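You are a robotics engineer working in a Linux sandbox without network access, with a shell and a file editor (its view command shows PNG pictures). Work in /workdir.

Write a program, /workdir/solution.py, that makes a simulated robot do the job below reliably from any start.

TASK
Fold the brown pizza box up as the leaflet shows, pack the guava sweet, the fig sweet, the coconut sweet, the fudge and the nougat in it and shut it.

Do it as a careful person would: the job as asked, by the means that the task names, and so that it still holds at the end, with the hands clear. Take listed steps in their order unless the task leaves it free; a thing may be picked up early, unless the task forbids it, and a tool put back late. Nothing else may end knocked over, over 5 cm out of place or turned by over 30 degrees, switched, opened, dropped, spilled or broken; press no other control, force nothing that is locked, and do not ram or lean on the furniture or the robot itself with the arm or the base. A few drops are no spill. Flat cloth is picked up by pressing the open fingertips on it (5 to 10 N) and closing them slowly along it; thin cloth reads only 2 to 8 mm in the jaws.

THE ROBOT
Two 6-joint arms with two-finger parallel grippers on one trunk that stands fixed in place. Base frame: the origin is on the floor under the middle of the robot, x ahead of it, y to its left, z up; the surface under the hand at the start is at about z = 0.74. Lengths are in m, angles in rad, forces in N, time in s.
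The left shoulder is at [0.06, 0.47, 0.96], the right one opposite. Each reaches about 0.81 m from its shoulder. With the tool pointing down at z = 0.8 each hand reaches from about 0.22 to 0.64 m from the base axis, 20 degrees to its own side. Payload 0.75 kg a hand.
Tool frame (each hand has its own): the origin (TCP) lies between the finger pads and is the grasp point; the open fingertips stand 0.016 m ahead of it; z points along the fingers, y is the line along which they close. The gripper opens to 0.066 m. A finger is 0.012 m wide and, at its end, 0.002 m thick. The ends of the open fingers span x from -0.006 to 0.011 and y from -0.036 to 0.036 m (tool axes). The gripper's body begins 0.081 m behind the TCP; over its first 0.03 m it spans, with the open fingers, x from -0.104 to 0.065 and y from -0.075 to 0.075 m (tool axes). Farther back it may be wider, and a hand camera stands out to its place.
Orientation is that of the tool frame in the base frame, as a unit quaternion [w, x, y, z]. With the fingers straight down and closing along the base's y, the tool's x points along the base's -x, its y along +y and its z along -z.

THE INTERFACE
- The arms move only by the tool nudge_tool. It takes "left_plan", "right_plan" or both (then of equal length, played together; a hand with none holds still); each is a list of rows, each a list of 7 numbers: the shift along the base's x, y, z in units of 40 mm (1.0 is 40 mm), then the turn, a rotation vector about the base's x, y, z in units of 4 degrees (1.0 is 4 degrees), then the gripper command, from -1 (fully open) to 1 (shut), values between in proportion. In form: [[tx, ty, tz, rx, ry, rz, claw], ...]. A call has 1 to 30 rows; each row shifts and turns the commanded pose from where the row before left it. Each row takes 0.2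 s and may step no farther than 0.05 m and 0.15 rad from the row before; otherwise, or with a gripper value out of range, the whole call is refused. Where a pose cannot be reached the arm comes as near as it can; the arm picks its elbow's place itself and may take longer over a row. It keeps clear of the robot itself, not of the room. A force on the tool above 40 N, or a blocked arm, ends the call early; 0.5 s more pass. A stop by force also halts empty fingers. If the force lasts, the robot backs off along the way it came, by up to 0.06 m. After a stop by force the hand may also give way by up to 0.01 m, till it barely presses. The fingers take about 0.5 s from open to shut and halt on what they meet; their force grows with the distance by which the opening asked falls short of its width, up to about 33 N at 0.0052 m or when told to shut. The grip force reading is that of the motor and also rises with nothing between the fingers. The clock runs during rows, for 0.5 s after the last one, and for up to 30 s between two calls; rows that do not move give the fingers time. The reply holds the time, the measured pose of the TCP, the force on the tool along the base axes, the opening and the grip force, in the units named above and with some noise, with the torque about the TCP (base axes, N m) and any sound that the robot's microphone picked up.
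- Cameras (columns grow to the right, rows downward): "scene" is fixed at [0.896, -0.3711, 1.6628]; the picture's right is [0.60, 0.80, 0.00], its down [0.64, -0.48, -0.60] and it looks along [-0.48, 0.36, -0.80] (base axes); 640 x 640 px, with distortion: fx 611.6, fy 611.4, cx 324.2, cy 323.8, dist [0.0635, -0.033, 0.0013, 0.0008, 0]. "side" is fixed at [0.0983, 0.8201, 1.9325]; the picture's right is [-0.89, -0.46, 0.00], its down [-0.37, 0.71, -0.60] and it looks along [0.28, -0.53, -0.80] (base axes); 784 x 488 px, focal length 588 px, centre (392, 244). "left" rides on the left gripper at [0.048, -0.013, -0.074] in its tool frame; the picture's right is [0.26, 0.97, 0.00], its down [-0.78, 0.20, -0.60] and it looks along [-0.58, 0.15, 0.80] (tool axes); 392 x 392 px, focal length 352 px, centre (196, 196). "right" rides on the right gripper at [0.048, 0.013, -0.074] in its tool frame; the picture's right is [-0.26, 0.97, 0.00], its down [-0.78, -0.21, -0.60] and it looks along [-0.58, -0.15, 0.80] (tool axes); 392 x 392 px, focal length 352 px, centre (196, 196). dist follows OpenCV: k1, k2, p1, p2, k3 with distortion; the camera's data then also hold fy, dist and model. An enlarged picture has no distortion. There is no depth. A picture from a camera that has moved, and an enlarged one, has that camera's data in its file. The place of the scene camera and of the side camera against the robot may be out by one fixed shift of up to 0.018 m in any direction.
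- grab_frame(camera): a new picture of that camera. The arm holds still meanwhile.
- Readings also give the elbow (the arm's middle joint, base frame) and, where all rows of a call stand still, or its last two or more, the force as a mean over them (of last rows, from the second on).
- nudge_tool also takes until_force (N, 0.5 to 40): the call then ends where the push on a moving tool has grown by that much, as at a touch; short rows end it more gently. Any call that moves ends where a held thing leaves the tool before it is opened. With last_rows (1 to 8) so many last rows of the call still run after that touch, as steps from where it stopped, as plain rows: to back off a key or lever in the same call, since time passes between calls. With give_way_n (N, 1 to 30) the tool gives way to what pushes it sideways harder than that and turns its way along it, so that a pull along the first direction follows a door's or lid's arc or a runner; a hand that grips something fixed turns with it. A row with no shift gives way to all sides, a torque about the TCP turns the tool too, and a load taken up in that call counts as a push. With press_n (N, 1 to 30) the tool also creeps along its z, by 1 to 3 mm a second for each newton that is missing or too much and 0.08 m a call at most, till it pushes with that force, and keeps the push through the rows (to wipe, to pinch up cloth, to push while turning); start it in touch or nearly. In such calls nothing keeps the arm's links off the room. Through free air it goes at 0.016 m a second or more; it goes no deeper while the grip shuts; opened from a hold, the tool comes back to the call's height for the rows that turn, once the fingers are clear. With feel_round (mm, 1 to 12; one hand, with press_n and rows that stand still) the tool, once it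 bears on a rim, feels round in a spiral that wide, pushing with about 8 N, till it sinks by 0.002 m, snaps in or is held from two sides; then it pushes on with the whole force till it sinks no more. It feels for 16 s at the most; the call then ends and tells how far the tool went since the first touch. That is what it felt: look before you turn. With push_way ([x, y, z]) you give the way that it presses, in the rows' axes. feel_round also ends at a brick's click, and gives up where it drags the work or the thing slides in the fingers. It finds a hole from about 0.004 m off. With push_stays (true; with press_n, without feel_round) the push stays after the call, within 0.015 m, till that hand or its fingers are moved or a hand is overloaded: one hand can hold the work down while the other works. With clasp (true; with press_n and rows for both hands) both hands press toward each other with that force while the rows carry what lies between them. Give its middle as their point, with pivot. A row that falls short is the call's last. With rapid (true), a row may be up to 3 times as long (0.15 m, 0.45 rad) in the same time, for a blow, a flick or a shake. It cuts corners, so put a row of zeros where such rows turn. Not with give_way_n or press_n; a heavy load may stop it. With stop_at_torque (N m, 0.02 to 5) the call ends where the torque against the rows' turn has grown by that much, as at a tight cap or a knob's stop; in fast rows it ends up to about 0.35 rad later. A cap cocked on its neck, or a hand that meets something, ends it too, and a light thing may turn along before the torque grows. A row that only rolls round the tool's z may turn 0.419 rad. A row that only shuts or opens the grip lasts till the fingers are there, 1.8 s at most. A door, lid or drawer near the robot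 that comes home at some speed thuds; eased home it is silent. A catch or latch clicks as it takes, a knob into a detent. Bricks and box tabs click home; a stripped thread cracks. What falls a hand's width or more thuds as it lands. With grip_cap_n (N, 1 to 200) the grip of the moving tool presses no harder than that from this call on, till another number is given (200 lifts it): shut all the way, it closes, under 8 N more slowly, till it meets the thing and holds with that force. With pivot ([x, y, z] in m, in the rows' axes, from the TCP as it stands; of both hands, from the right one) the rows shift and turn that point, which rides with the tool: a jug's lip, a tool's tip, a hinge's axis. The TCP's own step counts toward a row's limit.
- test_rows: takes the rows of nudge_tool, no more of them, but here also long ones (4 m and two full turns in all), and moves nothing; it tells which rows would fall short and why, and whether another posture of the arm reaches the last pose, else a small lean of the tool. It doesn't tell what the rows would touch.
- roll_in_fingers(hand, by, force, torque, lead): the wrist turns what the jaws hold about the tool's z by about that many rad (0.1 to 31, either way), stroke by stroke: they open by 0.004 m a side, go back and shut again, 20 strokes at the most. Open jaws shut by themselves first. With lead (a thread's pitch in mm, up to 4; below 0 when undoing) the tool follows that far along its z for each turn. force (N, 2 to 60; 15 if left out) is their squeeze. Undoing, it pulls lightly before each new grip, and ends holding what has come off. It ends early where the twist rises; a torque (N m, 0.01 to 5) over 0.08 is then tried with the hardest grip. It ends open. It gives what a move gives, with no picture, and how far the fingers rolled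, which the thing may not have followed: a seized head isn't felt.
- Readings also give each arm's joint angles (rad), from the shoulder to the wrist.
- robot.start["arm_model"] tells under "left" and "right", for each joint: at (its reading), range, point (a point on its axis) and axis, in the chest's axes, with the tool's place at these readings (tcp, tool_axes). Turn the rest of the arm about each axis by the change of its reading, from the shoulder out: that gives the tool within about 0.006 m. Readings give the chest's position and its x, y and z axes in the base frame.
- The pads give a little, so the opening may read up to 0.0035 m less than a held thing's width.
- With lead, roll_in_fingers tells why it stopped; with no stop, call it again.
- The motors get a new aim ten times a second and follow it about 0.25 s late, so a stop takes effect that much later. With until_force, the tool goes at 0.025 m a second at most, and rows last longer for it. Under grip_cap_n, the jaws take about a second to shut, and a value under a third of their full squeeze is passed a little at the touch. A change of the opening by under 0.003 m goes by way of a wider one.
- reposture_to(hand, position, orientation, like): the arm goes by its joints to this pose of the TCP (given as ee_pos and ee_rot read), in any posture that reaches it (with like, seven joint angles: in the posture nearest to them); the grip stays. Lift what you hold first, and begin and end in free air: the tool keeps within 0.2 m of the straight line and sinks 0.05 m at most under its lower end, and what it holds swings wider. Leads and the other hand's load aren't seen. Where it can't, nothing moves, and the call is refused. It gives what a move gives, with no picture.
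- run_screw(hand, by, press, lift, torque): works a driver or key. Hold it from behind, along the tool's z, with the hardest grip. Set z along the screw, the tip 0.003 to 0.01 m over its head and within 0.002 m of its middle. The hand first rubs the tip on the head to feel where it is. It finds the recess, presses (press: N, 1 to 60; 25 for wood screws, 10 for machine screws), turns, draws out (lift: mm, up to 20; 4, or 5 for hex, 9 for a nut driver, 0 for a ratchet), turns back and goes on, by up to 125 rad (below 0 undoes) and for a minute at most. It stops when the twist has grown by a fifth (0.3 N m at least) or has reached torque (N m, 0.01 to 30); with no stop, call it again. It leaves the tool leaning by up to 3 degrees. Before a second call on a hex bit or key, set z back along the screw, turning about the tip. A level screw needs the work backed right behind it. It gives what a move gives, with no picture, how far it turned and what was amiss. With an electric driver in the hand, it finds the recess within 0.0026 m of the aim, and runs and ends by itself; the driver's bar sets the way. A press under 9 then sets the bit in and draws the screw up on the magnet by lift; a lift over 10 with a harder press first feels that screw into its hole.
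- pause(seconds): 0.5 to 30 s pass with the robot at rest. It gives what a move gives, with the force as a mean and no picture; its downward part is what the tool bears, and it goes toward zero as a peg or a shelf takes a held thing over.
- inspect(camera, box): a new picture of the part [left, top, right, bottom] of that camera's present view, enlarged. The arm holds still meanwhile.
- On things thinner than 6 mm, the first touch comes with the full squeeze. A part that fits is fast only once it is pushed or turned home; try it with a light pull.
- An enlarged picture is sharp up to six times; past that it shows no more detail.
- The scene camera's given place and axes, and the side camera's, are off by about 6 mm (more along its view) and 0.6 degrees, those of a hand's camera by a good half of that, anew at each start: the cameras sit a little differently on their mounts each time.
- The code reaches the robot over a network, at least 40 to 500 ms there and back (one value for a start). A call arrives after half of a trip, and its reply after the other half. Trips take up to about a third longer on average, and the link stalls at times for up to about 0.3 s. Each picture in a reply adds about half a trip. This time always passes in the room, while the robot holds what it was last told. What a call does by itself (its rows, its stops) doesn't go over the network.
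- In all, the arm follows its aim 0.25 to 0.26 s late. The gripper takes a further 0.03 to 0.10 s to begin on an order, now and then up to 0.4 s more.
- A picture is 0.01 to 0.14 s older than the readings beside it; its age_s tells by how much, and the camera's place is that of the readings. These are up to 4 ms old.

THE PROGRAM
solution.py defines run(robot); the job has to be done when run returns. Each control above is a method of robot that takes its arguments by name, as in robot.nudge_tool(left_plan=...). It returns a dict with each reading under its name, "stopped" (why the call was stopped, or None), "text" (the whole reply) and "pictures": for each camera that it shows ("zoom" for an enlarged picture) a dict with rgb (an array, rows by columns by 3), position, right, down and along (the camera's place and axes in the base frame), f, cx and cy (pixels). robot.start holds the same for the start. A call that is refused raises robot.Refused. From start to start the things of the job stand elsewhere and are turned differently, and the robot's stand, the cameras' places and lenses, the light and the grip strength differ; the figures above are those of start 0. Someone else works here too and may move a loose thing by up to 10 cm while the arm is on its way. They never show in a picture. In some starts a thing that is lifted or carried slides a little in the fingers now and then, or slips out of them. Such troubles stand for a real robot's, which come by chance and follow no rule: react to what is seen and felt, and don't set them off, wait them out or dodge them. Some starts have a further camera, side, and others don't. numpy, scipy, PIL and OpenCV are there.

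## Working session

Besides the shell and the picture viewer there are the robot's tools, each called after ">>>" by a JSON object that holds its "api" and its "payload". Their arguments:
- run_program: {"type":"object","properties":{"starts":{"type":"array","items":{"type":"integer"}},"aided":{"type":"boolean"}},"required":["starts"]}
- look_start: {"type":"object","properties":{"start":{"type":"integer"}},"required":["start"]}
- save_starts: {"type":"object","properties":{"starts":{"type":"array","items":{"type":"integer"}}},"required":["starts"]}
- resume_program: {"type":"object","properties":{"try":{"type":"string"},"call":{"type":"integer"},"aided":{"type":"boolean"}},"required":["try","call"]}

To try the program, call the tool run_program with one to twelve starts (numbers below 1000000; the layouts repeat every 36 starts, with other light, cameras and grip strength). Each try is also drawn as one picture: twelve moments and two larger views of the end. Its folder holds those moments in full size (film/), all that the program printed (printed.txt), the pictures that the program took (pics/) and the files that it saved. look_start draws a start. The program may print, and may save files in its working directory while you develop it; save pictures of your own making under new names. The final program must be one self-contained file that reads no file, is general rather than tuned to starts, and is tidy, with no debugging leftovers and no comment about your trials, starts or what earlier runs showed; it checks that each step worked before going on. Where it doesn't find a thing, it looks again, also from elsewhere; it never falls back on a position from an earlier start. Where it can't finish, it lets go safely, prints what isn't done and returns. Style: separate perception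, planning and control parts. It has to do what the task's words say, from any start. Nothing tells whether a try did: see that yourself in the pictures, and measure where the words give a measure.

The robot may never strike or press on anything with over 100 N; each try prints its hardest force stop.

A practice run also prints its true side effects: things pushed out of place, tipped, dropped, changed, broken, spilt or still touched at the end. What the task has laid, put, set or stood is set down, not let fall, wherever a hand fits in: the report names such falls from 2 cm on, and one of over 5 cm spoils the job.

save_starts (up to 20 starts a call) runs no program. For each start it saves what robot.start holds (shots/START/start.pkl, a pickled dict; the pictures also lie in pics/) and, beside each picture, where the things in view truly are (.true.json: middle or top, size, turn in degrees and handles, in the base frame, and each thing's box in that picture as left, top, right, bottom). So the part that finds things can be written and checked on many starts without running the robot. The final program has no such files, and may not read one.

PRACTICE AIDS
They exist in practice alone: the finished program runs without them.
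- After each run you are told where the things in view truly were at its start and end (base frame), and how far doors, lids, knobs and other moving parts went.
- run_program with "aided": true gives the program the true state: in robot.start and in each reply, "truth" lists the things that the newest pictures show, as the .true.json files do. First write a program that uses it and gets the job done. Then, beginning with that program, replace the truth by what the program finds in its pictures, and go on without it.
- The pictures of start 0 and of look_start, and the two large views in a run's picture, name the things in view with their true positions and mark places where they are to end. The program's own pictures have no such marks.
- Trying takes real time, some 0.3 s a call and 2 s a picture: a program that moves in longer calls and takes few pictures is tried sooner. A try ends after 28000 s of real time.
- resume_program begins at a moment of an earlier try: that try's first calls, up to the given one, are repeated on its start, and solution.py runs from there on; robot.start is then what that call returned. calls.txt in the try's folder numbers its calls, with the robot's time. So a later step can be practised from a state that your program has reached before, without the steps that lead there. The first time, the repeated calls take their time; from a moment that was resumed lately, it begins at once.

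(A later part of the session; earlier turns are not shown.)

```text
truly, parts that move: brown pizza box inner wall turns from 90 (shut) to 0 (open) degrees: 0 at the start, 0 to 109.9 on the way, 85.7 at the end; brown pizza box lid turns from 90 (shut) to 0 (open) degrees: 0 at the start, -1.4 to 82 on the way, 49.8 at the end; brown pizza box wall top turns from 90 (shut) to 0 (open) degrees: -0 at the start, -0 to 97.3 on the way, 93.5 at the end; brown pizza box right lid wing turns from 90 (shut) to 0 (open) degrees: 0 at the start, 0 to 172 on the way, 100.8 at the end; brown pizza box front wall turns from 90 (shut) to 0 (open) degrees: -0 at the start, -0.3 to 90.9 on the way, 89.4 at the end; brown pizza box back wall turns from 90 (shut) to 0 (open) degrees: -0 at the start, -0.4 to 90.5 on the way, 51.6 at the end; brown pizza box right back ear turns from 90 (shut) to 0 (open) degrees: 0 at the start, -33.7 to 160.5 on the way, 87.1 at the end; brown pizza box left front ear turns from 90 (shut) to 0 (open) degrees: -0 at the start, -40.6 to 165 on the way, 89.6 at the end
Stopped: the lid did not stay in place
Not done: shut the box

start 150: the program ran to its end; ended at 970 s after 460 calls; force stops 2, the hardest at 43 N; side effects: none; picture: runs/056_start150/film.png
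truly, at the start (base frame, m): brown pizza box middle [0.416, 0.12, 0.741], turned -180.0 degrees; guava sweet middle [0.338, 0.452, 0.753], turned -99.0 degrees; brown pizza box inside top [0.416, 0.119, 0.743], turned -180.0 degrees; fig sweet middle [0.369, 0.365, 0.754], turned 172.0 degrees; coconut sweet middle [0.455, 0.441, 0.751], turned 174.0 degrees; fudge middle [0.295, -0.275, 0.752], turned 104.0 degrees; nougat middle [0.619, -0.238, 0.752], turned -49.0 degrees; brown pizza box right back ear middle [0.301, 0.0, 0.741], turned to 0.0 degrees (shut 90.0, open 0.0); brown pizza box right lid wing middle [0.311, -0.119, 0.741], turned to 0.0 degrees (shut 90.0, open 0.0); brown pizza box back wall middle [0.416, 0.0, 0.741], turned to -0.0 degrees (shut 90.0, open 0.0); brown pizza box lid middle [0.416, -0.116, 0.741], turned to 0.0 degrees (shut 90.0, open 0.0); brown pizza box inner wall middle [0.416, 0.296, 0.741], turned to 0.0 degrees (shut 90.0, open 0.0); brown pizza box right side middle [0.301, 0.12, 0.741], turned to 0.0 degrees (shut 90.0, open 0.0); brown pizza box wall top middle [0.416, 0.269, 0.741], turned to -0.0 degrees (shut 90.0, open 0.0); brown pizza box front wall middle [0.416, 0.241, 0.741], turned to -0.0 degrees (shut 90.0, open 0.0); brown pizza box right front ear middle [0.301, 0.243, 0.741], turned to -0.0 degrees (shut 90.0, open 0.0)
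truly, at the end (base frame, m): brown pizza box middle [0.359, 0.023, 0.741], turned -179.0 degrees; guava sweet middle [0.32, 0.064, 0.756], turned 179.0 degrees; brown pizza box inside top [0.359, 0.021, 0.743], turned -179.0 degrees; fig sweet middle [0.404, 0.065, 0.757], turned -179.0 degrees; coconut sweet middle [0.362, 0.014, 0.754], turned -179.0 degrees; fudge middle [0.403, -0.032, 0.755], turned 1.0 degrees; nougat middle [0.319, -0.032, 0.755], turned 1.0 degrees; brown pizza box wall top middle [0.358, 0.116, 0.79], turned to 90.0 degrees (shut 90.0, open 0.0); brown pizza box front wall middle [0.358, 0.12, 0.766], turned to 89.4 degrees (shut 90.0, open 0.0); brown pizza box right front ear middle [0.296, 0.115, 0.766], turned to 89.6 degrees (shut 90.0, open 0.0); brown pizza box inner wall middle [0.358, 0.112, 0.766], turned to 89.2 degrees (shut 90.0, open 0.0); brown pizza box lid flap middle [0.358, 0.108, 0.763], turned to 85.2 degrees (shut 90.0, open 0.0); brown pizza box left front ear middle [0.42, 0.117, 0.765], turned to 89.6 degrees (shut 90.0, open 0.0); brown pizza box back wall middle [0.361, -0.075, 0.766], turned to 87.6 degrees (shut 90.0, open 0.0); brown pizza box right back ear middle [0.296, -0.072, 0.766], turned to 89.4 degrees (shut 90.0, open 0.0); brown pizza box left back ear middle [0.425, -0.07, 0.765], turned to 89.4 degrees (shut 90.0, open 0.0)
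truly, parts that move: brown pizza box right back ear turns from 90 (shut) to 0 (open) degrees: 0 at the start, -42.6 to 160 on the way, 89.4 at the end; brown pizza box right lid wing turns from 90 (shut) to 0 (open) degrees: 0 at the start, 0 to 171.4 on the way, 100 at the end; brown pizza box back wall turns from 90 (shut) to 0 (open) degrees: -0 at the start, -0.6 to 90.5 on the way, 87.6 at the end; brown pizza box lid turns from 90 (shut) to 0 (open) degrees: 0 at the start, -1.2 to 94.5 on the way, 94.5 at the end; brown pizza box inner wall turns from 90 (shut) to 0 (open) degrees: 0 at the start, 0 to 109.2 on the way, 89.2 at the end; brown pizza box right side turns from 90 (shut) to 0 (open) degrees: 0 at the start, 0 to 150.1 on the way, 89.8 at the end; brown pizza box wall top turns from 90 (shut) to 0 (open) degrees: -0 at the start, -0 to 98.1 on the way, 90 at the end; brown pizza box front wall turns from 90 (shut) to 0 (open) degrees: -0 at the start, -0.2 to 90.5 on the way, 89.4 at the end

start 152: the program ran to its end; ended at 1084 s after 509 calls; force stops 1, the hardest at 47 N; side effects: none; picture: runs/056_start152/film.png
truly, at the start (base frame, m): brown pizza box middle [0.387, 0.104, 0.741], turned -161.0 degrees; guava sweet middle [0.382, 0.442, 0.753], turned 4.0 degrees; brown pizza box inside top [0.388, 0.102, 0.743], turned -161.0 degrees; fig sweet middle [0.476, 0.421, 0.754], turned 143.0 degrees; coconut sweet middle [0.565, 0.496, 0.751], turned -43.0 degrees; fudge middle [0.347, -0.302, 0.752], turned 74.0 degrees; nougat middle [0.315, -0.395, 0.752], turned -37.0 degrees; brown pizza box right back ear middle [0.317, -0.047, 0.741], turned to 0.0 degrees (shut 90.0, open 0.0); brown pizza box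 inner wall middle [0.331, 0.27, 0.741], turned to 0.0 degrees (shut 90.0, open 0.0); brown pizza box left front ear middle [0.458, 0.257, 0.741], turned to -0.0 degrees (shut 90.0, open 0.0); brown pizza box wall top middle [0.34, 0.244, 0.741], turned to -0.0 degrees (shut 90.0, open 0.0); brown pizza box right side middle [0.278, 0.067, 0.741], turned to 0.0 degrees (shut 90.0, open 0.0); brown pizza box front wall middle [0.349, 0.218, 0.741], turned to -0.0 degrees (shut 90.0, open 0.0); brown pizza box right lid wing middle [0.364, -0.157, 0.741], turned to 0.0 degrees (shut 90.0, open 0.0); brown pizza box back wall middle [0.426, -0.011, 0.741], turned to -0.0 degrees (shut 90.0, open 0.0); brown pizza box lid middle [0.463, -0.12, 0.741], turned to 0.0 degrees (shut 90.0, open 0.0)
truly, at the end (base frame, m): brown pizza box middle [0.342, 0.036, 0.741], turned -178.0 degrees; guava sweet middle [0.3, 0.077, 0.756], turned 2.0 degrees; brown pizza box inside top [0.342, 0.035, 0.743], turned -178.0 degrees; fig sweet middle [0.384, 0.08, 0.757], turned -178.0 degrees; coconut sweet middle [0.344, 0.03, 0.754], turned 2.0 degrees; fudge middle [0.385, -0.018, 0.755], turned 3.0 degrees; nougat middle [0.305, -0.021, 0.755], turned 2.0 degrees; brown pizza box wall top middle [0.338, 0.13, 0.79], turned to 88.8 degrees (shut 90.0, open 0.0); brown pizza box front wall middle [0.338, 0.133, 0.766], turned to 89.4 degrees (shut 90.0, open 0.0); brown pizza box inner wall middle [0.338, 0.126, 0.766], turned to 90.3 degrees (shut 90.0, open 0.0); brown pizza box right front ear middle [0.276, 0.127, 0.766], turned to 89.6 degrees (shut 90.0, open 0.0); brown pizza box left front ear middle [0.401, 0.132, 0.766], turned to 89.6 degrees (shut 90.0, open 0.0); brown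 pizza box lid flap middle [0.339, 0.121, 0.763], turned to 85.2 degrees (shut 90.0, open 0.0); brown pizza box back wall middle [0.346, -0.061, 0.766], turned to 87.6 degrees (shut 90.0, open 0.0); brown pizza box right back ear middle [0.282, -0.06, 0.765], turned to 89.4 degrees (shut 90.0, open 0.0); brown pizza box left back ear middle [0.411, -0.054, 0.766], turned to 89.6 degrees (shut 90.0, open 0.0)
truly, parts that move: brown pizza box right back ear turns from 90 (shut) to 0 (open) degrees: 0 at the start, -50.8 to 164.4 on the way, 89.4 at the end; brown pizza box inner wall turns from 90 (shut) to 0 (open) degrees: 0 at the start, 0 to 109.5 on the way, 90.3 at the end; brown pizza box left front ear turns from 90 (shut) to 0 (open) degrees: -0 at the start, -69.7 to 159.8 on the way, 89.6 at the end; brown pizza box wall top turns from 90 (shut) to 0 (open) degrees: -0 at the start, -0.1 to 97.8 on the way, 88.8 at the end; brown pizza box right side turns from 90 (shut) to 0 (open) degrees: 0 at the start, 0 to 152.4 on the way, 89.9 at the end; brown pizza box front wall turns from 90 (shut) to 0 (open) degrees: -0 at the start, -0.2 to 90.7 on the way, 89.4 at the end; brown pizza box right lid wing turns from 90 (shut) to 0 (open) degrees: 0 at the start, 0 to 169.8 on the way, 98.8 at the end; brown pizza box back wall turns from 90 (shut) to 0 (open) degrees: -0 at the start, -0.4 to 90.5 on the way, 87.6 at the end

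start 154: the program ran to its end; ended at 1027 s after 496 calls; force stops 3, the hardest at 42 N; side effects: none; picture: runs/056_start154/film.png
truly, at the start (base frame, m): brown pizza box middle [0.342, 0.151, 0.741], turned -176.0 degrees; guava sweet middle [0.416, 0.484, 0.753], turned 171.0 degrees; brown pizza box inside top [0.342, 0.149, 0.743], turned -176.0 degrees; fig sweet middle [0.583, 0.312, 0.754], turned 22.0 degrees; coconut sweet middle [0.561, 0.222, 0.751], turned -177.0 degrees; fudge middle [0.282, -0.281, 0.752], turned 109.0 degrees; nougat middle [0.425, -0.266, 0.752], turned -25.0 degrees; brown pizza box right lid wing middle [0.254, -0.095, 0.741], turned to 0.0 degrees (shut 90.0, open 0.0); brown pizza box right back ear middle [0.235, 0.023, 0.741], turned to 0.0 degrees (shut 90.0, open 0.0); brown pizza box lid middle [0.359, -0.084, 0.741], turned to 0.0 degrees (shut 90.0, open 0.0); brown pizza box back wall middle [0.351, 0.031, 0.741], turned to -0.0 degrees (shut 90.0, open 0.0); brown pizza box lid flap middle [0.367, -0.195, 0.741], turned to 0.0 degrees (shut 90.0, open 0.0); brown pizza box left lid wing middle [0.465, -0.08, 0.741], turned to 0.0 degrees (shut 90.0, open 0.0); brown pizza box right side middle [0.227, 0.143, 0.741], turned to 0.0 degrees (shut 90.0, open 0.0); brown pizza box left back ear middle [0.466, 0.039, 0.741], turned to 0.0 degrees (shut 90.0, open 0.0); brown pizza box front wall middle [0.334, 0.272, 0.741], turned to -0.0 degrees (shut 90.0, open 0.0)
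truly, at the end (base frame, m): brown pizza box middle [0.355, 0.018, 0.741], turned -178.0 degrees; guava sweet middle [0.312, 0.057, 0.756], turned -178.0 degrees; brown pizza box inside top [0.355, 0.016, 0.743], turned -178.0 degrees; fig sweet middle [0.397, 0.059, 0.757], turned 1.0 degrees; coconut sweet middle [0.356, 0.011, 0.754], turned -178.0 degrees; fudge middle [0.401, -0.037, 0.755], turned 2.0 degrees; nougat middle [0.32, -0.039, 0.755], turned 2.0 degrees; brown pizza box wall top middle [0.352, 0.111, 0.79], turned to 89.9 degrees (shut 90.0, open 0.0); brown pizza box front wall middle [0.352, 0.114, 0.766], turned to 89.4 degrees (shut 90.0, open 0.0); brown pizza box right front ear middle [0.289, 0.109, 0.766], turned to 89.6 degrees (shut 90.0, open 0.0); brown pizza box inner wall middle [0.352, 0.107, 0.766], turned to 89.3 degrees (shut 90.0, open 0.0); brown pizza box lid flap middle [0.352, 0.103, 0.763], turned to 85.2 degrees (shut 90.0, open 0.0); brown pizza box left front ear middle [0.414, 0.113, 0.766], turned to 89.6 degrees (shut 90.0, open 0.0); brown pizza box back wall middle [0.358, -0.08, 0.766], turned to 87.5 degrees (shut 90.0, open 0.0); brown pizza box right back ear middle [0.293, -0.078, 0.766], turned to 89.4 degrees (shut 90.0, open 0.0); brown pizza box left back ear middle [0.422, -0.074, 0.766], turned to 89.4 degrees (shut 90.0, open 0.0)
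truly, parts that move: brown pizza box right lid wing turns from 90 (shut) to 0 (open) degrees: 0 at the start, 0 to 171.3 on the way, 99.2 at the end; brown pizza box right back ear turns from 90 (shut) to 0 (open) degrees: 0 at the start, -51.9 to 159.9 on the way, 89.4 at the end; brown pizza box lid turns from 90 (shut) to 0 (open) degrees: 0 at the start, -1.3 to 94.5 on the way, 94.5 at the end; brown pizza box back wall turns from 90 (shut) to 0 (open) degrees: -0 at the start, -0.4 to 90.5 on the way, 87.5 at the end; brown pizza box lid flap turns from 90 (shut) to 0 (open) degrees: 0 at the start, 0 to 111.7 on the way, 85.2 at the end; brown pizza box left lid wing turns from 90 (shut) to 0 (open) degrees: 0 at the start, 0 to 172 on the way, 100.5 at the end; brown pizza box right side turns from 90 (shut) to 0 (open) degrees: 0 at the start, 0 to 152.7 on the way, 89.8 at the end; brown pizza box left back ear turns from 90 (shut) to 0 (open) degrees: 0 at the start, -47.4 to 165.7 on the way, 89.4 at the end

start 159: the program ran to its end; ended at 1114 s after 469 calls; force stops 2, the hardest at 46 N; side effects: none; picture: runs/056_start159/film.png
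truly, at the start (base frame, m): brown pizza box middle [0.387, 0.046, 0.741], turned -158.0 degrees; guava sweet middle [0.246, 0.306, 0.753], turned -11.0 degrees; brown pizza box inside top [0.388, 0.044, 0.743], turned -158.0 degrees; fig sweet middle [0.549, 0.321, 0.754], turned -129.0 degrees; coconut sweet middle [0.428, 0.365, 0.751], turned 156.0 degrees; fudge middle [0.359, -0.336, 0.752], turned 41.0 degrees; nougat middle [0.281, -0.264, 0.752], turned 96.0 degrees; brown pizza box right back ear middle [0.326, -0.109, 0.741], turned to 0.0 degrees (shut 90.0, open 0.0); brown pizza box back wall middle [0.433, -0.066, 0.741], turned to -0.0 degrees (shut 90.0, open 0.0); brown pizza box right side middle [0.28, 0.002, 0.741], turned to 0.0 degrees (shut 90.0, open 0.0); brown pizza box inner wall middle [0.32, 0.208, 0.741], turned to 0.0 degrees (shut 90.0, open 0.0); brown pizza box wall top middle [0.33, 0.183, 0.741], turned to -0.0 degrees (shut 90.0, open 0.0); brown pizza box left front ear middle [0.447, 0.203, 0.741], turned to -0.0 degrees (shut 90.0, open 0.0); brown pizza box front wall middle [0.341, 0.158, 0.741], turned to -0.0 degrees (shut 90.0, open 0.0); brown pizza box right lid wing middle [0.38, -0.216, 0.741], turned to 0.0 degrees (shut 90.0, open 0.0); brown pizza box lid middle [0.477, -0.172, 0.741], turned to 0.0 degrees (shut 90.0, open 0.0)
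truly, at the end (base frame, m): brown pizza box middle [0.362, 0.025, 0.741], turned -179.0 degrees; guava sweet middle [0.319, 0.066, 0.756], turned -1.0 degrees; brown pizza box inside top [0.362, 0.023, 0.743], turned -179.0 degrees; fig sweet middle [0.402, 0.067, 0.757], turned -179.0 degrees; coconut sweet middle [0.357, 0.02, 0.754], turned -179.0 degrees; fudge middle [0.406, -0.031, 0.755], turned 1.0 degrees; nougat middle [0.319, -0.031, 0.755], turned -178.0 degrees; brown pizza box wall top middle [0.36, 0.118, 0.79], turned to 90.3 degrees (shut 90.0, open 0.0); brown pizza box front wall middle [0.36, 0.122, 0.766], turned to 89.4 degrees (shut 90.0, open 0.0); brown pizza box right front ear middle [0.298, 0.117, 0.766], turned to 89.6 degrees (shut 90.0, open 0.0); brown pizza box inner wall middle [0.361, 0.115, 0.766], turned to 88.8 degrees (shut 90.0, open 0.0); brown pizza box lid flap middle [0.361, 0.11, 0.763], turned to 85.2 degrees (shut 90.0, open 0.0); brown pizza box back wall middle [0.363, -0.073, 0.766], turned to 87.5 degrees (shut 90.0, open 0.0); brown pizza box right back ear middle [0.299, -0.069, 0.765], turned to 89.4 degrees (shut 90.0, open 0.0); brown pizza box left back ear middle [0.428, -0.067, 0.766], turned to 89.4 degrees (shut 90.0, open 0.0); brown pizza box lid middle [0.362, 0.018, 0.786], turned to 94.5 degrees (shut 90.0, open 0.0)
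truly, parts that move: brown pizza box right back ear turns from 90 (shut) to 0 (open) degrees: 0 at the start, -45.4 to 157.3 on the way, 89.4 at the end; brown pizza box back wall turns from 90 (shut) to 0 (open) degrees: -0 at the start, -0.6 to 90.5 on the way, 87.5 at the end; brown pizza box right side turns from 90 (shut) to 0 (open) degrees: 0 at the start, 0 to 150.8 on the way, 90 at the end; brown pizza box inner wall turns from 90 (shut) to 0 (open) degrees: 0 at the start, 0 to 109.1 on the way, 88.8 at the end; brown pizza box wall top turns from 90 (shut) to 0 (open) degrees: -0 at the start, -0 to 98.3 on the way, 90.3 at the end; brown pizza box left front ear turns from 90 (shut) to 0 (open) degrees: -0 at the start, -29.6 to 164 on the way, 89.6 at the end; brown pizza box front wall turns from 90 (shut) to 0 (open) degrees: -0 at the start, -0.2 to 90.7 on the way, 89.4 at the end; brown pizza box right lid wing turns from 90 (shut) to 0 (open) degrees: 0 at the start, 0 to 166 on the way, 96.6 at the end

start 162: the program ran to its end; ended at 1104 s after 479 calls; force stops 2, the hardest at 46 N; side effects: none; picture: runs/056_start162/film.png
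truly, at the start (base frame, m): brown pizza box middle [0.437, 0.065, 0.741], turned 148.0 degrees; guava sweet middle [0.415, 0.316, 0.753], turned 151.0 degrees; brown pizza box inside top [0.437, 0.064, 0.743], turned 148.0 degrees; fig sweet middle [0.608, 0.3, 0.754], turned 58.0 degrees; coconut sweet middle [0.419, 0.436, 0.751], turned -59.0 degrees; fudge middle [0.531, -0.399, 0.752], turned -26.0 degrees; nougat middle [0.439, -0.476, 0.752], turned 26.0 degrees; brown pizza box right front ear middle [0.405, 0.231, 0.741], turned to -0.0 degrees (shut 90.0, open 0.0); brown pizza box right side middle [0.34, 0.127, 0.741], turned to 0.0 degrees (shut 90.0, open 0.0); brown pizza box front wall middle [0.502, 0.168, 0.741], turned to -0.0 degrees (shut 90.0, open 0.0); brown pizza box wall top middle [0.517, 0.191, 0.741], turned to -0.0 degrees (shut 90.0, open 0.0); brown pizza box inner wall middle [0.531, 0.213, 0.741], turned to 0.0 degrees (shut 90.0, open 0.0); brown pizza box right lid wing middle [0.22, -0.081, 0.741], turned to 0.0 degrees (shut 90.0, open 0.0); brown pizza box lid middle [0.311, -0.134, 0.741], turned to 0.0 degrees (shut 90.0, open 0.0); brown pizza box right back ear middle [0.276, 0.025, 0.741], turned to 0.0 degrees (shut 90.0, open 0.0); brown pizza box back wall middle [0.373, -0.037, 0.741], turned to -0.0 degrees (shut 90.0, open 0.0)
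truly, at the end (base frame, m): brown pizza box middle [0.372, 0.014, 0.741], turned 180.0 degrees; guava sweet middle [0.332, 0.058, 0.756], turned 179.0 degrees; coconut sweet middle [0.373, 0.009, 0.754], turned 0.0 degrees; fudge middle [0.412, -0.039, 0.755], turned 0.0 degrees; nougat middle [0.327, -0.04, 0.755], turned 0.0 degrees; brown pizza box wall top middle [0.373, 0.108, 0.79], turned to 88.3 degrees (shut 90.0, open 0.0); brown pizza box right front ear middle [0.31, 0.108, 0.766], turned to 89.6 degrees (shut 90.0, open 0.0); brown pizza box front wall middle [0.373, 0.111, 0.766], turned to 89.4 degrees (shut 90.0, open 0.0); brown pizza box inner wall middle [0.373, 0.104, 0.766], turned to 90.8 degrees (shut 90.0, open 0.0); brown pizza box lid flap middle [0.373, 0.1, 0.763], turned to 85.2 degrees (shut 90.0, open 0.0); brown pizza box left front ear middle [0.435, 0.108, 0.766], turned to 89.6 degrees (shut 90.0, open 0.0); brown pizza box back wall middle [0.372, -0.083, 0.766], turned to 87.6 degrees (shut 90.0, open 0.0); brown pizza box right back ear middle [0.308, -0.079, 0.765], turned to 89.4 degrees (shut 90.0, open 0.0); brown pizza box left back ear middle [0.437, -0.079, 0.766], turned to 89.4 degrees (shut 90.0, open 0.0); brown pizza box lid middle [0.372, 0.007, 0.786], turned to 94.5 degrees (shut 90.0, open 0.0); brown pizza box right side middle [0.281, 0.015, 0.766], turned to 90.0 degrees (shut 90.0, open 0.0)
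truly, parts that move: brown pizza box right front ear turns from 90 (shut) to 0 (open) degrees: -0 at the start, -51.2 to 164 on the way, 89.6 at the end; brown pizza box right side turns from 90 (shut) to 0 (open) degrees: 0 at the start, 0 to 152.6 on the way, 90 at the end; brown pizza box front wall turns from 90 (shut) to 0 (open) degrees: -0 at the start, -0.2 to 90.6 on the way, 89.4 at the end; brown pizza box wall top turns from 90 (shut) to 0 (open) degrees: -0 at the start, -0.1 to 97.9 on the way, 88.3 at the end; brown pizza box inner wall turns from 90 (shut) to 0 (open) degrees: 0 at the start, 0 to 110.2 on the way, 90.8 at the end; brown pizza box right lid wing turns from 90 (shut) to 0 (open) degrees: 0 at the start, 0 to 165.4 on the way, 96 at the end; brown pizza box lid turns from 90 (shut) to 0 (open) degrees: 0 at the start, -1.3 to 94.6 on the way, 94.5 at the end; brown pizza box right back ear turns from 90 (shut) to 0 (open) degrees: 0 at the start, -51.1 to 167.2 on the way, 89.4 at the end

start 163: the program ran to its end; ended at 1082 s after 494 calls; force stops 1, the hardest at 43 N; side effects: none; picture: runs/056_start163/film.png
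truly, at the start (base frame, m): brown pizza box middle [0.358, -0.045, 0.741], turned 152.0 degrees; guava sweet middle [0.389, 0.233, 0.753], turned -81.0 degrees; brown pizza box inside top [0.357, -0.046, 0.743], turned 152.0 degrees; fig sweet middle [0.348, 0.332, 0.754], turned 30.0 degrees; coconut sweet middle [0.466, 0.35, 0.751], turned 9.0 degrees; fudge middle [0.35, -0.43, 0.752], turned 140.0 degrees; nougat middle [0.605, -0.319, 0.752], turned -46.0 degrees; brown pizza box right front ear middle [0.313, 0.117, 0.741], turned to -0.0 degrees (shut 90.0, open 0.0); brown pizza box back wall middle [0.301, -0.152, 0.741], turned to -0.0 degrees (shut 90.0, open 0.0); brown pizza box wall top middle [0.427, 0.086, 0.741], turned to -0.0 degrees (shut 90.0, open 0.0); brown pizza box front wall middle [0.414, 0.062, 0.741], turned to -0.0 degrees (shut 90.0, open 0.0); brown pizza box inner wall middle [0.439, 0.11, 0.741], turned to -0.0 degrees (shut 90.0, open 0.0); brown pizza box left back ear middle [0.404, -0.205, 0.741], turned to 0.0 degrees (shut 90.0, open 0.0); brown pizza box right side middle [0.255, 0.009, 0.741], turned to 0.0 degrees (shut 90.0, open 0.0); brown pizza box lid middle [0.248, -0.254, 0.741], turned to 0.0 degrees (shut 90.0, open 0.0); brown pizza box right back ear middle [0.2, -0.097, 0.741], turned to 0.0 degrees (shut 90.0, open 0.0)
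truly, at the end (base frame, m): brown pizza box middle [0.366, 0.023, 0.741], turned -179.0 degrees; guava sweet middle [0.325, 0.064, 0.756], turned 1.0 degrees; brown pizza box inside top [0.366, 0.021, 0.743], turned -179.0 degrees; fig sweet middle [0.406, 0.064, 0.757], turned 1.0 degrees; coconut sweet middle [0.367, 0.015, 0.754], turned 1.0 degrees; fudge middle [0.409, -0.033, 0.755], turned -179.0 degrees; nougat middle [0.326, -0.034, 0.755], turned 1.0 degrees; brown pizza box wall top middle [0.365, 0.116, 0.79], turned to 88.8 degrees (shut 90.0, open 0.0); brown pizza box front wall middle [0.364, 0.12, 0.766], turned to 89.4 degrees (shut 90.0, open 0.0); brown pizza box right front ear middle [0.302, 0.115, 0.766], turned to 89.6 degrees (shut 90.0, open 0.0); brown pizza box inner wall middle [0.365, 0.112, 0.766], turned to 90.3 degrees (shut 90.0, open 0.0); brown pizza box lid flap middle [0.365, 0.108, 0.763], turned to 85.9 degrees (shut 90.0, open 0.0); brown pizza box left front ear middle [0.427, 0.117, 0.766], turned to 89.6 degrees (shut 90.0, open 0.0); brown pizza box back wall middle [0.367, -0.075, 0.766], turned to 88.1 degrees (shut 90.0, open 0.0); brown pizza box left back ear middle [0.432, -0.07, 0.766], turned to 89.4 degrees (shut 90.0, open 0.0); brown pizza box lid middle [0.366, 0.016, 0.786], turned to 94.0 degrees (shut 90.0, open 0.0)
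truly, parts that move: brown pizza box right front ear turns from 90 (shut) to 0 (open) degrees: -0 at the start, -58.8 to 163.7 on the way, 89.6 at the end; brown pizza box back wall turns from 90 (shut) to 0 (open) degrees: -0 at the start, -0.4 to 90.5 on the way, 88.1 at the end; brown pizza box wall top turns from 90 (shut) to 0 (open) degrees: -0 at the start, -0 to 97.2 on the way, 88.8 at the end; brown pizza box front wall turns from 90 (shut) to 0 (open) degrees: -0 at the start, -0.2 to 91.1 on the way, 89.4 at the end; brown pizza box inner wall turns from 90 (shut) to 0 (open) degrees: -0 at the start, -0 to 109 on the way, 90.3 at the end; brown pizza box left back ear turns from 90 (shut) to 0 (open) degrees: 0 at the start, -31.2 to 152.7 on the way, 89.4 at the end; brown pizza box right side turns from 90 (shut) to 0 (open) degrees: 0 at the start, 0 to 154.8 on the way, 89.8 at the end; brown pizza box lid turns from 90 (shut) to 0 (open) degrees: 0 at the start, -0.2 to 94 on the way, 94 at the end

start 164: the program ran to its end; ended at 1067 s after 454 calls; force stops 0; side effects: none; picture: runs/056_start164/film.png
truly, at the start (base frame, m): brown pizza box middle [0.489, 0.009, 0.741], turned 172.0 degrees; guava sweet middle [0.341, 0.307, 0.753], turned -142.0 degrees; brown pizza box inside top [0.489, 0.007, 0.743], turned 172.0 degrees; fig sweet middle [0.612, 0.236, 0.754], turned -120.0 degrees; coconut sweet middle [0.575, 0.347, 0.751], turned 40.0 degrees; fudge middle [0.597, -0.368, 0.752], turned -111.0 degrees; nougat middle [0.486, -0.43, 0.752], turned 101.0 degrees; brown pizza box right back ear middle [0.358, -0.093, 0.741], turned to 0.0 degrees (shut 90.0, open 0.0); brown pizza box right lid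 wing middle [0.35, -0.213, 0.741], turned to 0.0 degrees (shut 90.0, open 0.0); brown pizza box back wall middle [0.472, -0.111, 0.741], turned to -0.0 degrees (shut 90.0, open 0.0); brown pizza box right front ear middle [0.393, 0.147, 0.741], turned to -0.0 degrees (shut 90.0, open 0.0); brown pizza box right side middle [0.375, 0.026, 0.741], turned to 0.0 degrees (shut 90.0, open 0.0); brown pizza box lid middle [0.455, -0.225, 0.741], turned to 0.0 degrees (shut 90.0, open 0.0); brown pizza box front wall middle [0.507, 0.129, 0.741], turned to -0.0 degrees (shut 90.0, open 0.0); brown pizza box wall top middle [0.511, 0.156, 0.741], turned to -0.0 degrees (shut 90.0, open 0.0); brown pizza box inner wall middle [0.514, 0.182, 0.741], turned to 0.0 degrees (shut 90.0, open 0.0)
truly, at the end (base frame, m): brown pizza box middle [0.379, 0.017, 0.741], turned -179.0 degrees; guava sweet middle [0.339, 0.059, 0.756], turned -178.0 degrees; brown pizza box inside top [0.379, 0.015, 0.743], turned -179.0 degrees; fig sweet middle [0.422, 0.059, 0.757], turned -178.0 degrees; coconut sweet middle [0.383, 0.011, 0.754], turned 1.0 degrees; fudge middle [0.426, -0.035, 0.755], turned -179.0 degrees; nougat middle [0.342, -0.037, 0.755], turned -179.0 degrees; brown pizza box wall top middle [0.377, 0.11, 0.79], turned to 90.4 degrees (shut 90.0, open 0.0); brown pizza box front wall middle [0.377, 0.113, 0.766], turned to 89.4 degrees (shut 90.0, open 0.0); brown pizza box right front ear middle [0.314, 0.108, 0.766], turned to 89.6 degrees (shut 90.0, open 0.0); brown pizza box inner wall middle [0.377, 0.106, 0.766], turned to 88.9 degrees (shut 90.0, open 0.0); brown pizza box lid flap middle [0.377, 0.102, 0.763], turned to 85.0 degrees (shut 90.0, open 0.0); brown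 pizza box left front ear middle [0.439, 0.111, 0.766], turned to 89.6 degrees (shut 90.0, open 0.0); brown pizza box right back ear middle [0.316, -0.078, 0.766], turned to 89.4 degrees (shut 90.0, open 0.0); brown pizza box back wall middle [0.381, -0.081, 0.766], turned to 87.5 degrees (shut 90.0, open 0.0); brown pizza box left back ear middle [0.446, -0.075, 0.765], turned to 89.4 degrees (shut 90.0, open 0.0)
truly, parts that move: brown pizza box right back ear turns from 90 (shut) to 0 (open) degrees: 0 at the start, -49.4 to 162.8 on the way, 89.4 at the end; brown pizza box right lid wing turns from 90 (shut) to 0 (open) degrees: 0 at the start, 0 to 163 on the way, 94.2 at the end; brown pizza box back wall turns from 90 (shut) to 0 (open) degrees: -0 at the start, -0.2 to 90.5 on the way, 87.5 at the end; brown pizza box right front ear turns from 90 (shut) to 0 (open) degrees: -0 at the start, -49.4 to 164.9 on the way, 89.6 at the end; brown pizza box right side turns from 90 (shut) to 0 (open) degrees: 0 at the start, 0 to 152 on the way, 89.7 at the end; brown pizza box lid turns from 90 (shut) to 0 (open) degrees: 0 at the start, -1.3 to 94.5 on the way, 94.5 at the end; brown pizza box front wall turns from 90 (shut) to 0 (open) degrees: -0 at the start, -0.2 to 90.5 on the way, 89.4 at the end; brown pizza box wall top turns from 90 (shut) to 0 (open) degrees: -0 at the start, -0 to 97.8 on the way, 90.4 at the end

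start 169: the program ran to its end; ended at 1068 s after 504 calls; force stops 1, the hardest at 46 N; side effects: none; picture: runs/056_start169/film.png
truly, at the start (base frame, m): brown pizza box middle [0.332, 0.155, 0.741], turned 168.0 degrees; guava sweet middle [0.275, 0.562, 0.753], turned -124.0 degrees; brown pizza box inside top [0.332, 0.153, 0.743], turned 168.0 degrees; fig sweet middle [0.47, 0.469, 0.754], turned -19.0 degrees; coconut sweet middle [0.233, 0.456, 0.751], turned 10.0 degrees; fudge middle [0.448, -0.259, 0.752], turned -111.0 degrees; nougat middle [0.289, -0.288, 0.752], turned 95.0 degrees; brown pizza box back wall middle [0.308, 0.036, 0.741], turned to -0.0 degrees (shut 90.0, open 0.0); brown pizza box right back ear middle [0.195, 0.061, 0.741], turned to 0.0 degrees (shut 90.0, open 0.0); brown pizza box lid middle [0.284, -0.077, 0.741], turned to 0.0 degrees (shut 90.0, open 0.0); brown pizza box left back ear middle [0.421, 0.013, 0.741], turned to 0.0 degrees (shut 90.0, open 0.0); brown pizza box right lid wing middle [0.18, -0.058, 0.741], turned to 0.0 degrees (shut 90.0, open 0.0); brown pizza box right side middle [0.219, 0.178, 0.741], turned to 0.0 degrees (shut 90.0, open 0.0); brown pizza box left lid wing middle [0.387, -0.102, 0.741], turned to 0.0 degrees (shut 90.0, open 0.0); brown pizza box left side middle [0.446, 0.131, 0.741], turned to 0.0 degrees (shut 90.0, open 0.0); brown pizza box lid flap middle [0.261, -0.185, 0.741], turned to 0.0 degrees (shut 90.0, open 0.0)
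truly, at the end (base frame, m): brown pizza box middle [0.355, 0.02, 0.741], turned -179.0 degrees; guava sweet middle [0.314, 0.056, 0.756], turned -179.0 degrees; brown pizza box inside top [0.355, 0.018, 0.743], turned -179.0 degrees; fig sweet middle [0.395, 0.058, 0.757], turned 1.0 degrees; coconut sweet middle [0.356, 0.013, 0.754], turned 0.0 degrees; fudge middle [0.402, -0.036, 0.755], turned -178.0 degrees; nougat middle [0.315, -0.039, 0.755], turned 1.0 degrees; brown pizza box wall top middle [0.353, 0.113, 0.79], turned to 90.4 degrees (shut 90.0, open 0.0); brown pizza box front wall middle [0.353, 0.117, 0.766], turned to 89.4 degrees (shut 90.0, open 0.0); brown pizza box right front ear middle [0.291, 0.112, 0.766], turned to 89.6 degrees (shut 90.0, open 0.0); brown pizza box inner wall middle [0.353, 0.109, 0.766], turned to 88.8 degrees (shut 90.0, open 0.0); brown pizza box lid flap middle [0.354, 0.105, 0.763], turned to 85.3 degrees (shut 90.0, open 0.0); brown pizza box left front ear middle [0.416, 0.114, 0.766], turned to 89.6 degrees (shut 90.0, open 0.0); brown pizza box back wall middle [0.357, -0.078, 0.766], turned to 87.6 degrees (shut 90.0, open 0.0); brown pizza box right back ear middle [0.292, -0.075, 0.766], turned to 89.4 degrees (shut 90.0, open 0.0); brown pizza box left back ear middle [0.421, -0.073, 0.766], turned to 89.5 degrees (shut 90.0, open 0.0)
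truly, parts that move: brown pizza box back wall turns from 90 (shut) to 0 (open) degrees: -0 at the start, -0.5 to 90.5 on the way, 87.6 at the end; brown pizza box right back ear turns from 90 (shut) to 0 (open) degrees: 0 at the start, -57.1 to 163.8 on the way, 89.4 at the end; brown pizza box lid turns from 90 (shut) to 0 (open) degrees: 0 at the start, -1.4 to 94.4 on the way, 94.4 at the end; brown pizza box left back ear turns from 90 (shut) to 0 (open) degrees: 0 at the start, -68.7 to 168.7 on the way, 89.5 at the end; brown pizza box right lid wing turns from 90 (shut) to 0 (open) degrees: 0 at the start, 0 to 162.7 on the way, 94.3 at the end; brown pizza box right side turns from 90 (shut) to 0 (open) degrees: 0 at the start, 0 to 154.3 on the way, 89.8 at the end; brown pizza box left lid wing turns from 90 (shut) to 0 (open) degrees: 0 at the start, 0 to 172 on the way, 100.6 at the end; brown pizza box left side turns from 90 (shut) to 0 (open) degrees: 0 at the start, 0 to 157.7 on the way, 89.6 at the end

start 178: the program ran to its end; ended at 1177 s after 498 calls; force stops 2, the hardest at 40 N; side effects: none; picture: runs/056_start178/film.png
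truly, at the start (base frame, m): brown pizza box middle [0.448, 0.169, 0.741], turned 162.0 degrees; guava sweet middle [0.284, 0.388, 0.753], turned -80.0 degrees; brown pizza box inside top [0.447, 0.167, 0.743], turned 162.0 degrees; fig sweet middle [0.4, 0.555, 0.754], turned 105.0 degrees; coconut sweet middle [0.522, 0.463, 0.751], turned -15.0 degrees; fudge middle [0.332, -0.239, 0.752], turned 168.0 degrees; nougat middle [0.536, -0.357, 0.752], turned 77.0 degrees; brown pizza box right front ear middle [0.375, 0.321, 0.741], turned to -0.0 degrees (shut 90.0, open 0.0); brown pizza box right lid wing middle [0.274, -0.027, 0.741], turned to 0.0 degrees (shut 90.0, open 0.0); brown pizza box inner wall middle [0.501, 0.336, 0.741], turned to 0.0 degrees (shut 90.0, open 0.0); brown pizza box wall top middle [0.493, 0.31, 0.741], turned to -0.0 degrees (shut 90.0, open 0.0); brown pizza box front wall middle [0.484, 0.284, 0.741], turned to -0.0 degrees (shut 90.0, open 0.0); brown pizza box lid middle [0.376, -0.056, 0.741], turned to 0.0 degrees (shut 90.0, open 0.0); brown pizza box right back ear middle [0.301, 0.089, 0.741], turned to 0.0 degrees (shut 90.0, open 0.0); brown pizza box right side middle [0.338, 0.204, 0.741], turned to 0.0 degrees (shut 90.0, open 0.0); brown pizza box back wall middle [0.411, 0.054, 0.741], turned to -0.0 degrees (shut 90.0, open 0.0)
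truly, at the end (base frame, m): brown pizza box middle [0.383, 0.022, 0.741], turned -180.0 degrees; guava sweet middle [0.344, 0.061, 0.756], turned 1.0 degrees; brown pizza box inside top [0.383, 0.02, 0.743], turned -180.0 degrees; fig sweet middle [0.425, 0.065, 0.757], turned -179.0 degrees; fudge middle [0.428, -0.035, 0.755], turned 180.0 degrees; nougat middle [0.343, -0.035, 0.755], turned 2.0 degrees; brown pizza box wall top middle [0.383, 0.115, 0.79], turned to 90.1 degrees (shut 90.0, open 0.0); brown pizza box front wall middle [0.382, 0.118, 0.766], turned to 89.4 degrees (shut 90.0, open 0.0); brown pizza box inner wall middle [0.383, 0.111, 0.766], turned to 89.1 degrees (shut 90.0, open 0.0); brown pizza box lid flap middle [0.383, 0.107, 0.763], turned to 85.2 degrees (shut 90.0, open 0.0); brown pizza box left front ear middle [0.445, 0.115, 0.766], turned to 89.6 degrees (shut 90.0, open 0.0); brown pizza box back wall middle [0.384, -0.076, 0.766], turned to 87.6 degrees (shut 90.0, open 0.0); brown pizza box left back ear middle [0.448, -0.072, 0.765], turned to 89.4 degrees (shut 90.0, open 0.0); brown pizza box lid middle [0.383, 0.014, 0.786], turned to 94.5 degrees (shut 90.0, open 0.0); brown pizza box right side middle [0.292, 0.021, 0.766], turned to 89.8 degrees (shut 90.0, open 0.0); brown pizza box right lid wing middle [0.299, 0.017, 0.767], turned to 98.5 degrees (shut 90.0, open 0.0)
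truly, parts that move: brown pizza box right front ear turns from 90 (shut) to 0 (open) degrees: -0 at the start, -68.1 to 165.3 on the way, 89.6 at the end; brown pizza box right lid wing turns from 90 (shut) to 0 (open) degrees: 0 at the start, 0 to 169.1 on the way, 98.5 at the end; brown pizza box inner wall turns from 90 (shut) to 0 (open) degrees: 0 at the start, 0 to 109.2 on the way, 89.1 at the end; brown pizza box wall top turns from 90 (shut) to 0 (open) degrees: -0 at the start, -0.1 to 97.6 on the way, 90.1 at the end; brown pizza box front wall turns from 90 (shut) to 0 (open) degrees: -0 at the start, -0.2 to 91.4 on the way, 89.4 at the end; brown pizza box lid turns from 90 (shut) to 0 (open) degrees: 0 at the start, -1.6 to 94.5 on the way, 94.5 at the end; brown pizza box right back ear turns from 90 (shut) to 0 (open) degrees: 0 at the start, -68.1 to 161.8 on the way, 89.4 at the end; brown pizza box right side turns from 90 (shut) to 0 (open) degrees: 0 at the start, 0 to 157.7 on the way, 89.8 at the end
```

```bash
cd /workdir; cp solution.py /tmp/solution_056.py; ls runs/056_start162/pics/*.png | tail -n 14 | xargs -n1 basename | tr '\n' ' '; echo; ls runs/056_start178/pics/*.png | tail -n 14 | xargs -n1 basename| tr '\n' ' '; echo; ls runs/056_start149/pics/*.png | tail -n 40 | xargs -n1 basename| tr '\n' ' '; ls runs/056_start149/film; cat tile.py
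python3 tile.py v/a.png 6 300 $(ls runs/056_start162/pics/*.png | tail -n 12) $(ls runs/056_start178/pics/*.png | tail -n 12)
```

```text
475_right.png 477_right.png 484_left.png 490_right.png 492_left.png 493_right.png 495_right.png 503_left.png 504_right.png 513_left.png 514_right.png 524_left.png 532_left.png 533_right.png 
491_right.png 495_right.png 503_left.png 508_right.png 510_left.png 511_right.png 515_right.png 523_left.png 524_right.png 533_left.png 534_right.png 543_left.png 552_left.png 553_right.png 
451_left.png 455_left.png 469_left.png 473_left.png 479_right.png 486_left.png 488_right.png 493_left.png 500_right.png 504_right.png 512_left.png 518_right.png 520_left.png 521_right.png 525_right.png 532_left.png 533_right.png 544_left.png 545_right.png 556_left.png 565_left.png 566_right.png 577_left.png 585_left.png 586_right.png 597_left.png 606_left.png 607_right.png 609_left.png 610_right.png 621_left.png 628_left.png 629_right.png 631_left.png 632_right.png 635_left.png 636_right.png 645_left.png 654_left.png 655_right.png 00_0s.png
01_62s.png
02_109s.png
03_177s.png
04_247s.png
05_346s.png
06_473s.png
07_658s.png
08_855s.png
09_1056s.png
10_1242s.png
11_1390s.png
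import sys, numpy as np, cv2
from PIL import Image
def tile(files, out, cols=3, size=520, labels=True):
    ims=[]
    for f in files:
        im=np.array(Image.open(f).convert('RGB'))
        h,w=im.shape[:2]; s=size/max(h,w)
        im=cv2.resize(im,(int(w*s),int(h*s)),interpolation=cv2.INTER_AREA if s<1 else cv2.INTER_CUBIC)
        c=np.zeros((size,size,3),np.uint8); c[:im.shape[0],:im.shape[1]]=im
        if labels: cv2.putText(c,f.split('/')[-1][:-4],(4,16),cv2.FONT_HERSHEY_SIMPLEX,0.55,(255,255,0),1,cv2.LINE_AA)
        ims.append(c)
    while len(ims)%cols: ims.append(np.zeros_like(ims[0]))
    Image.fromarray(np.vstack([np.hstack(ims[i:i+cols]) for i in range(0,len(ims),cols)])).save(out)
if __name__=='__main__':
    tile(sys.argv[4:],sys.argv[1],int(sys.argv[2]),int(sys.argv[3]))
```

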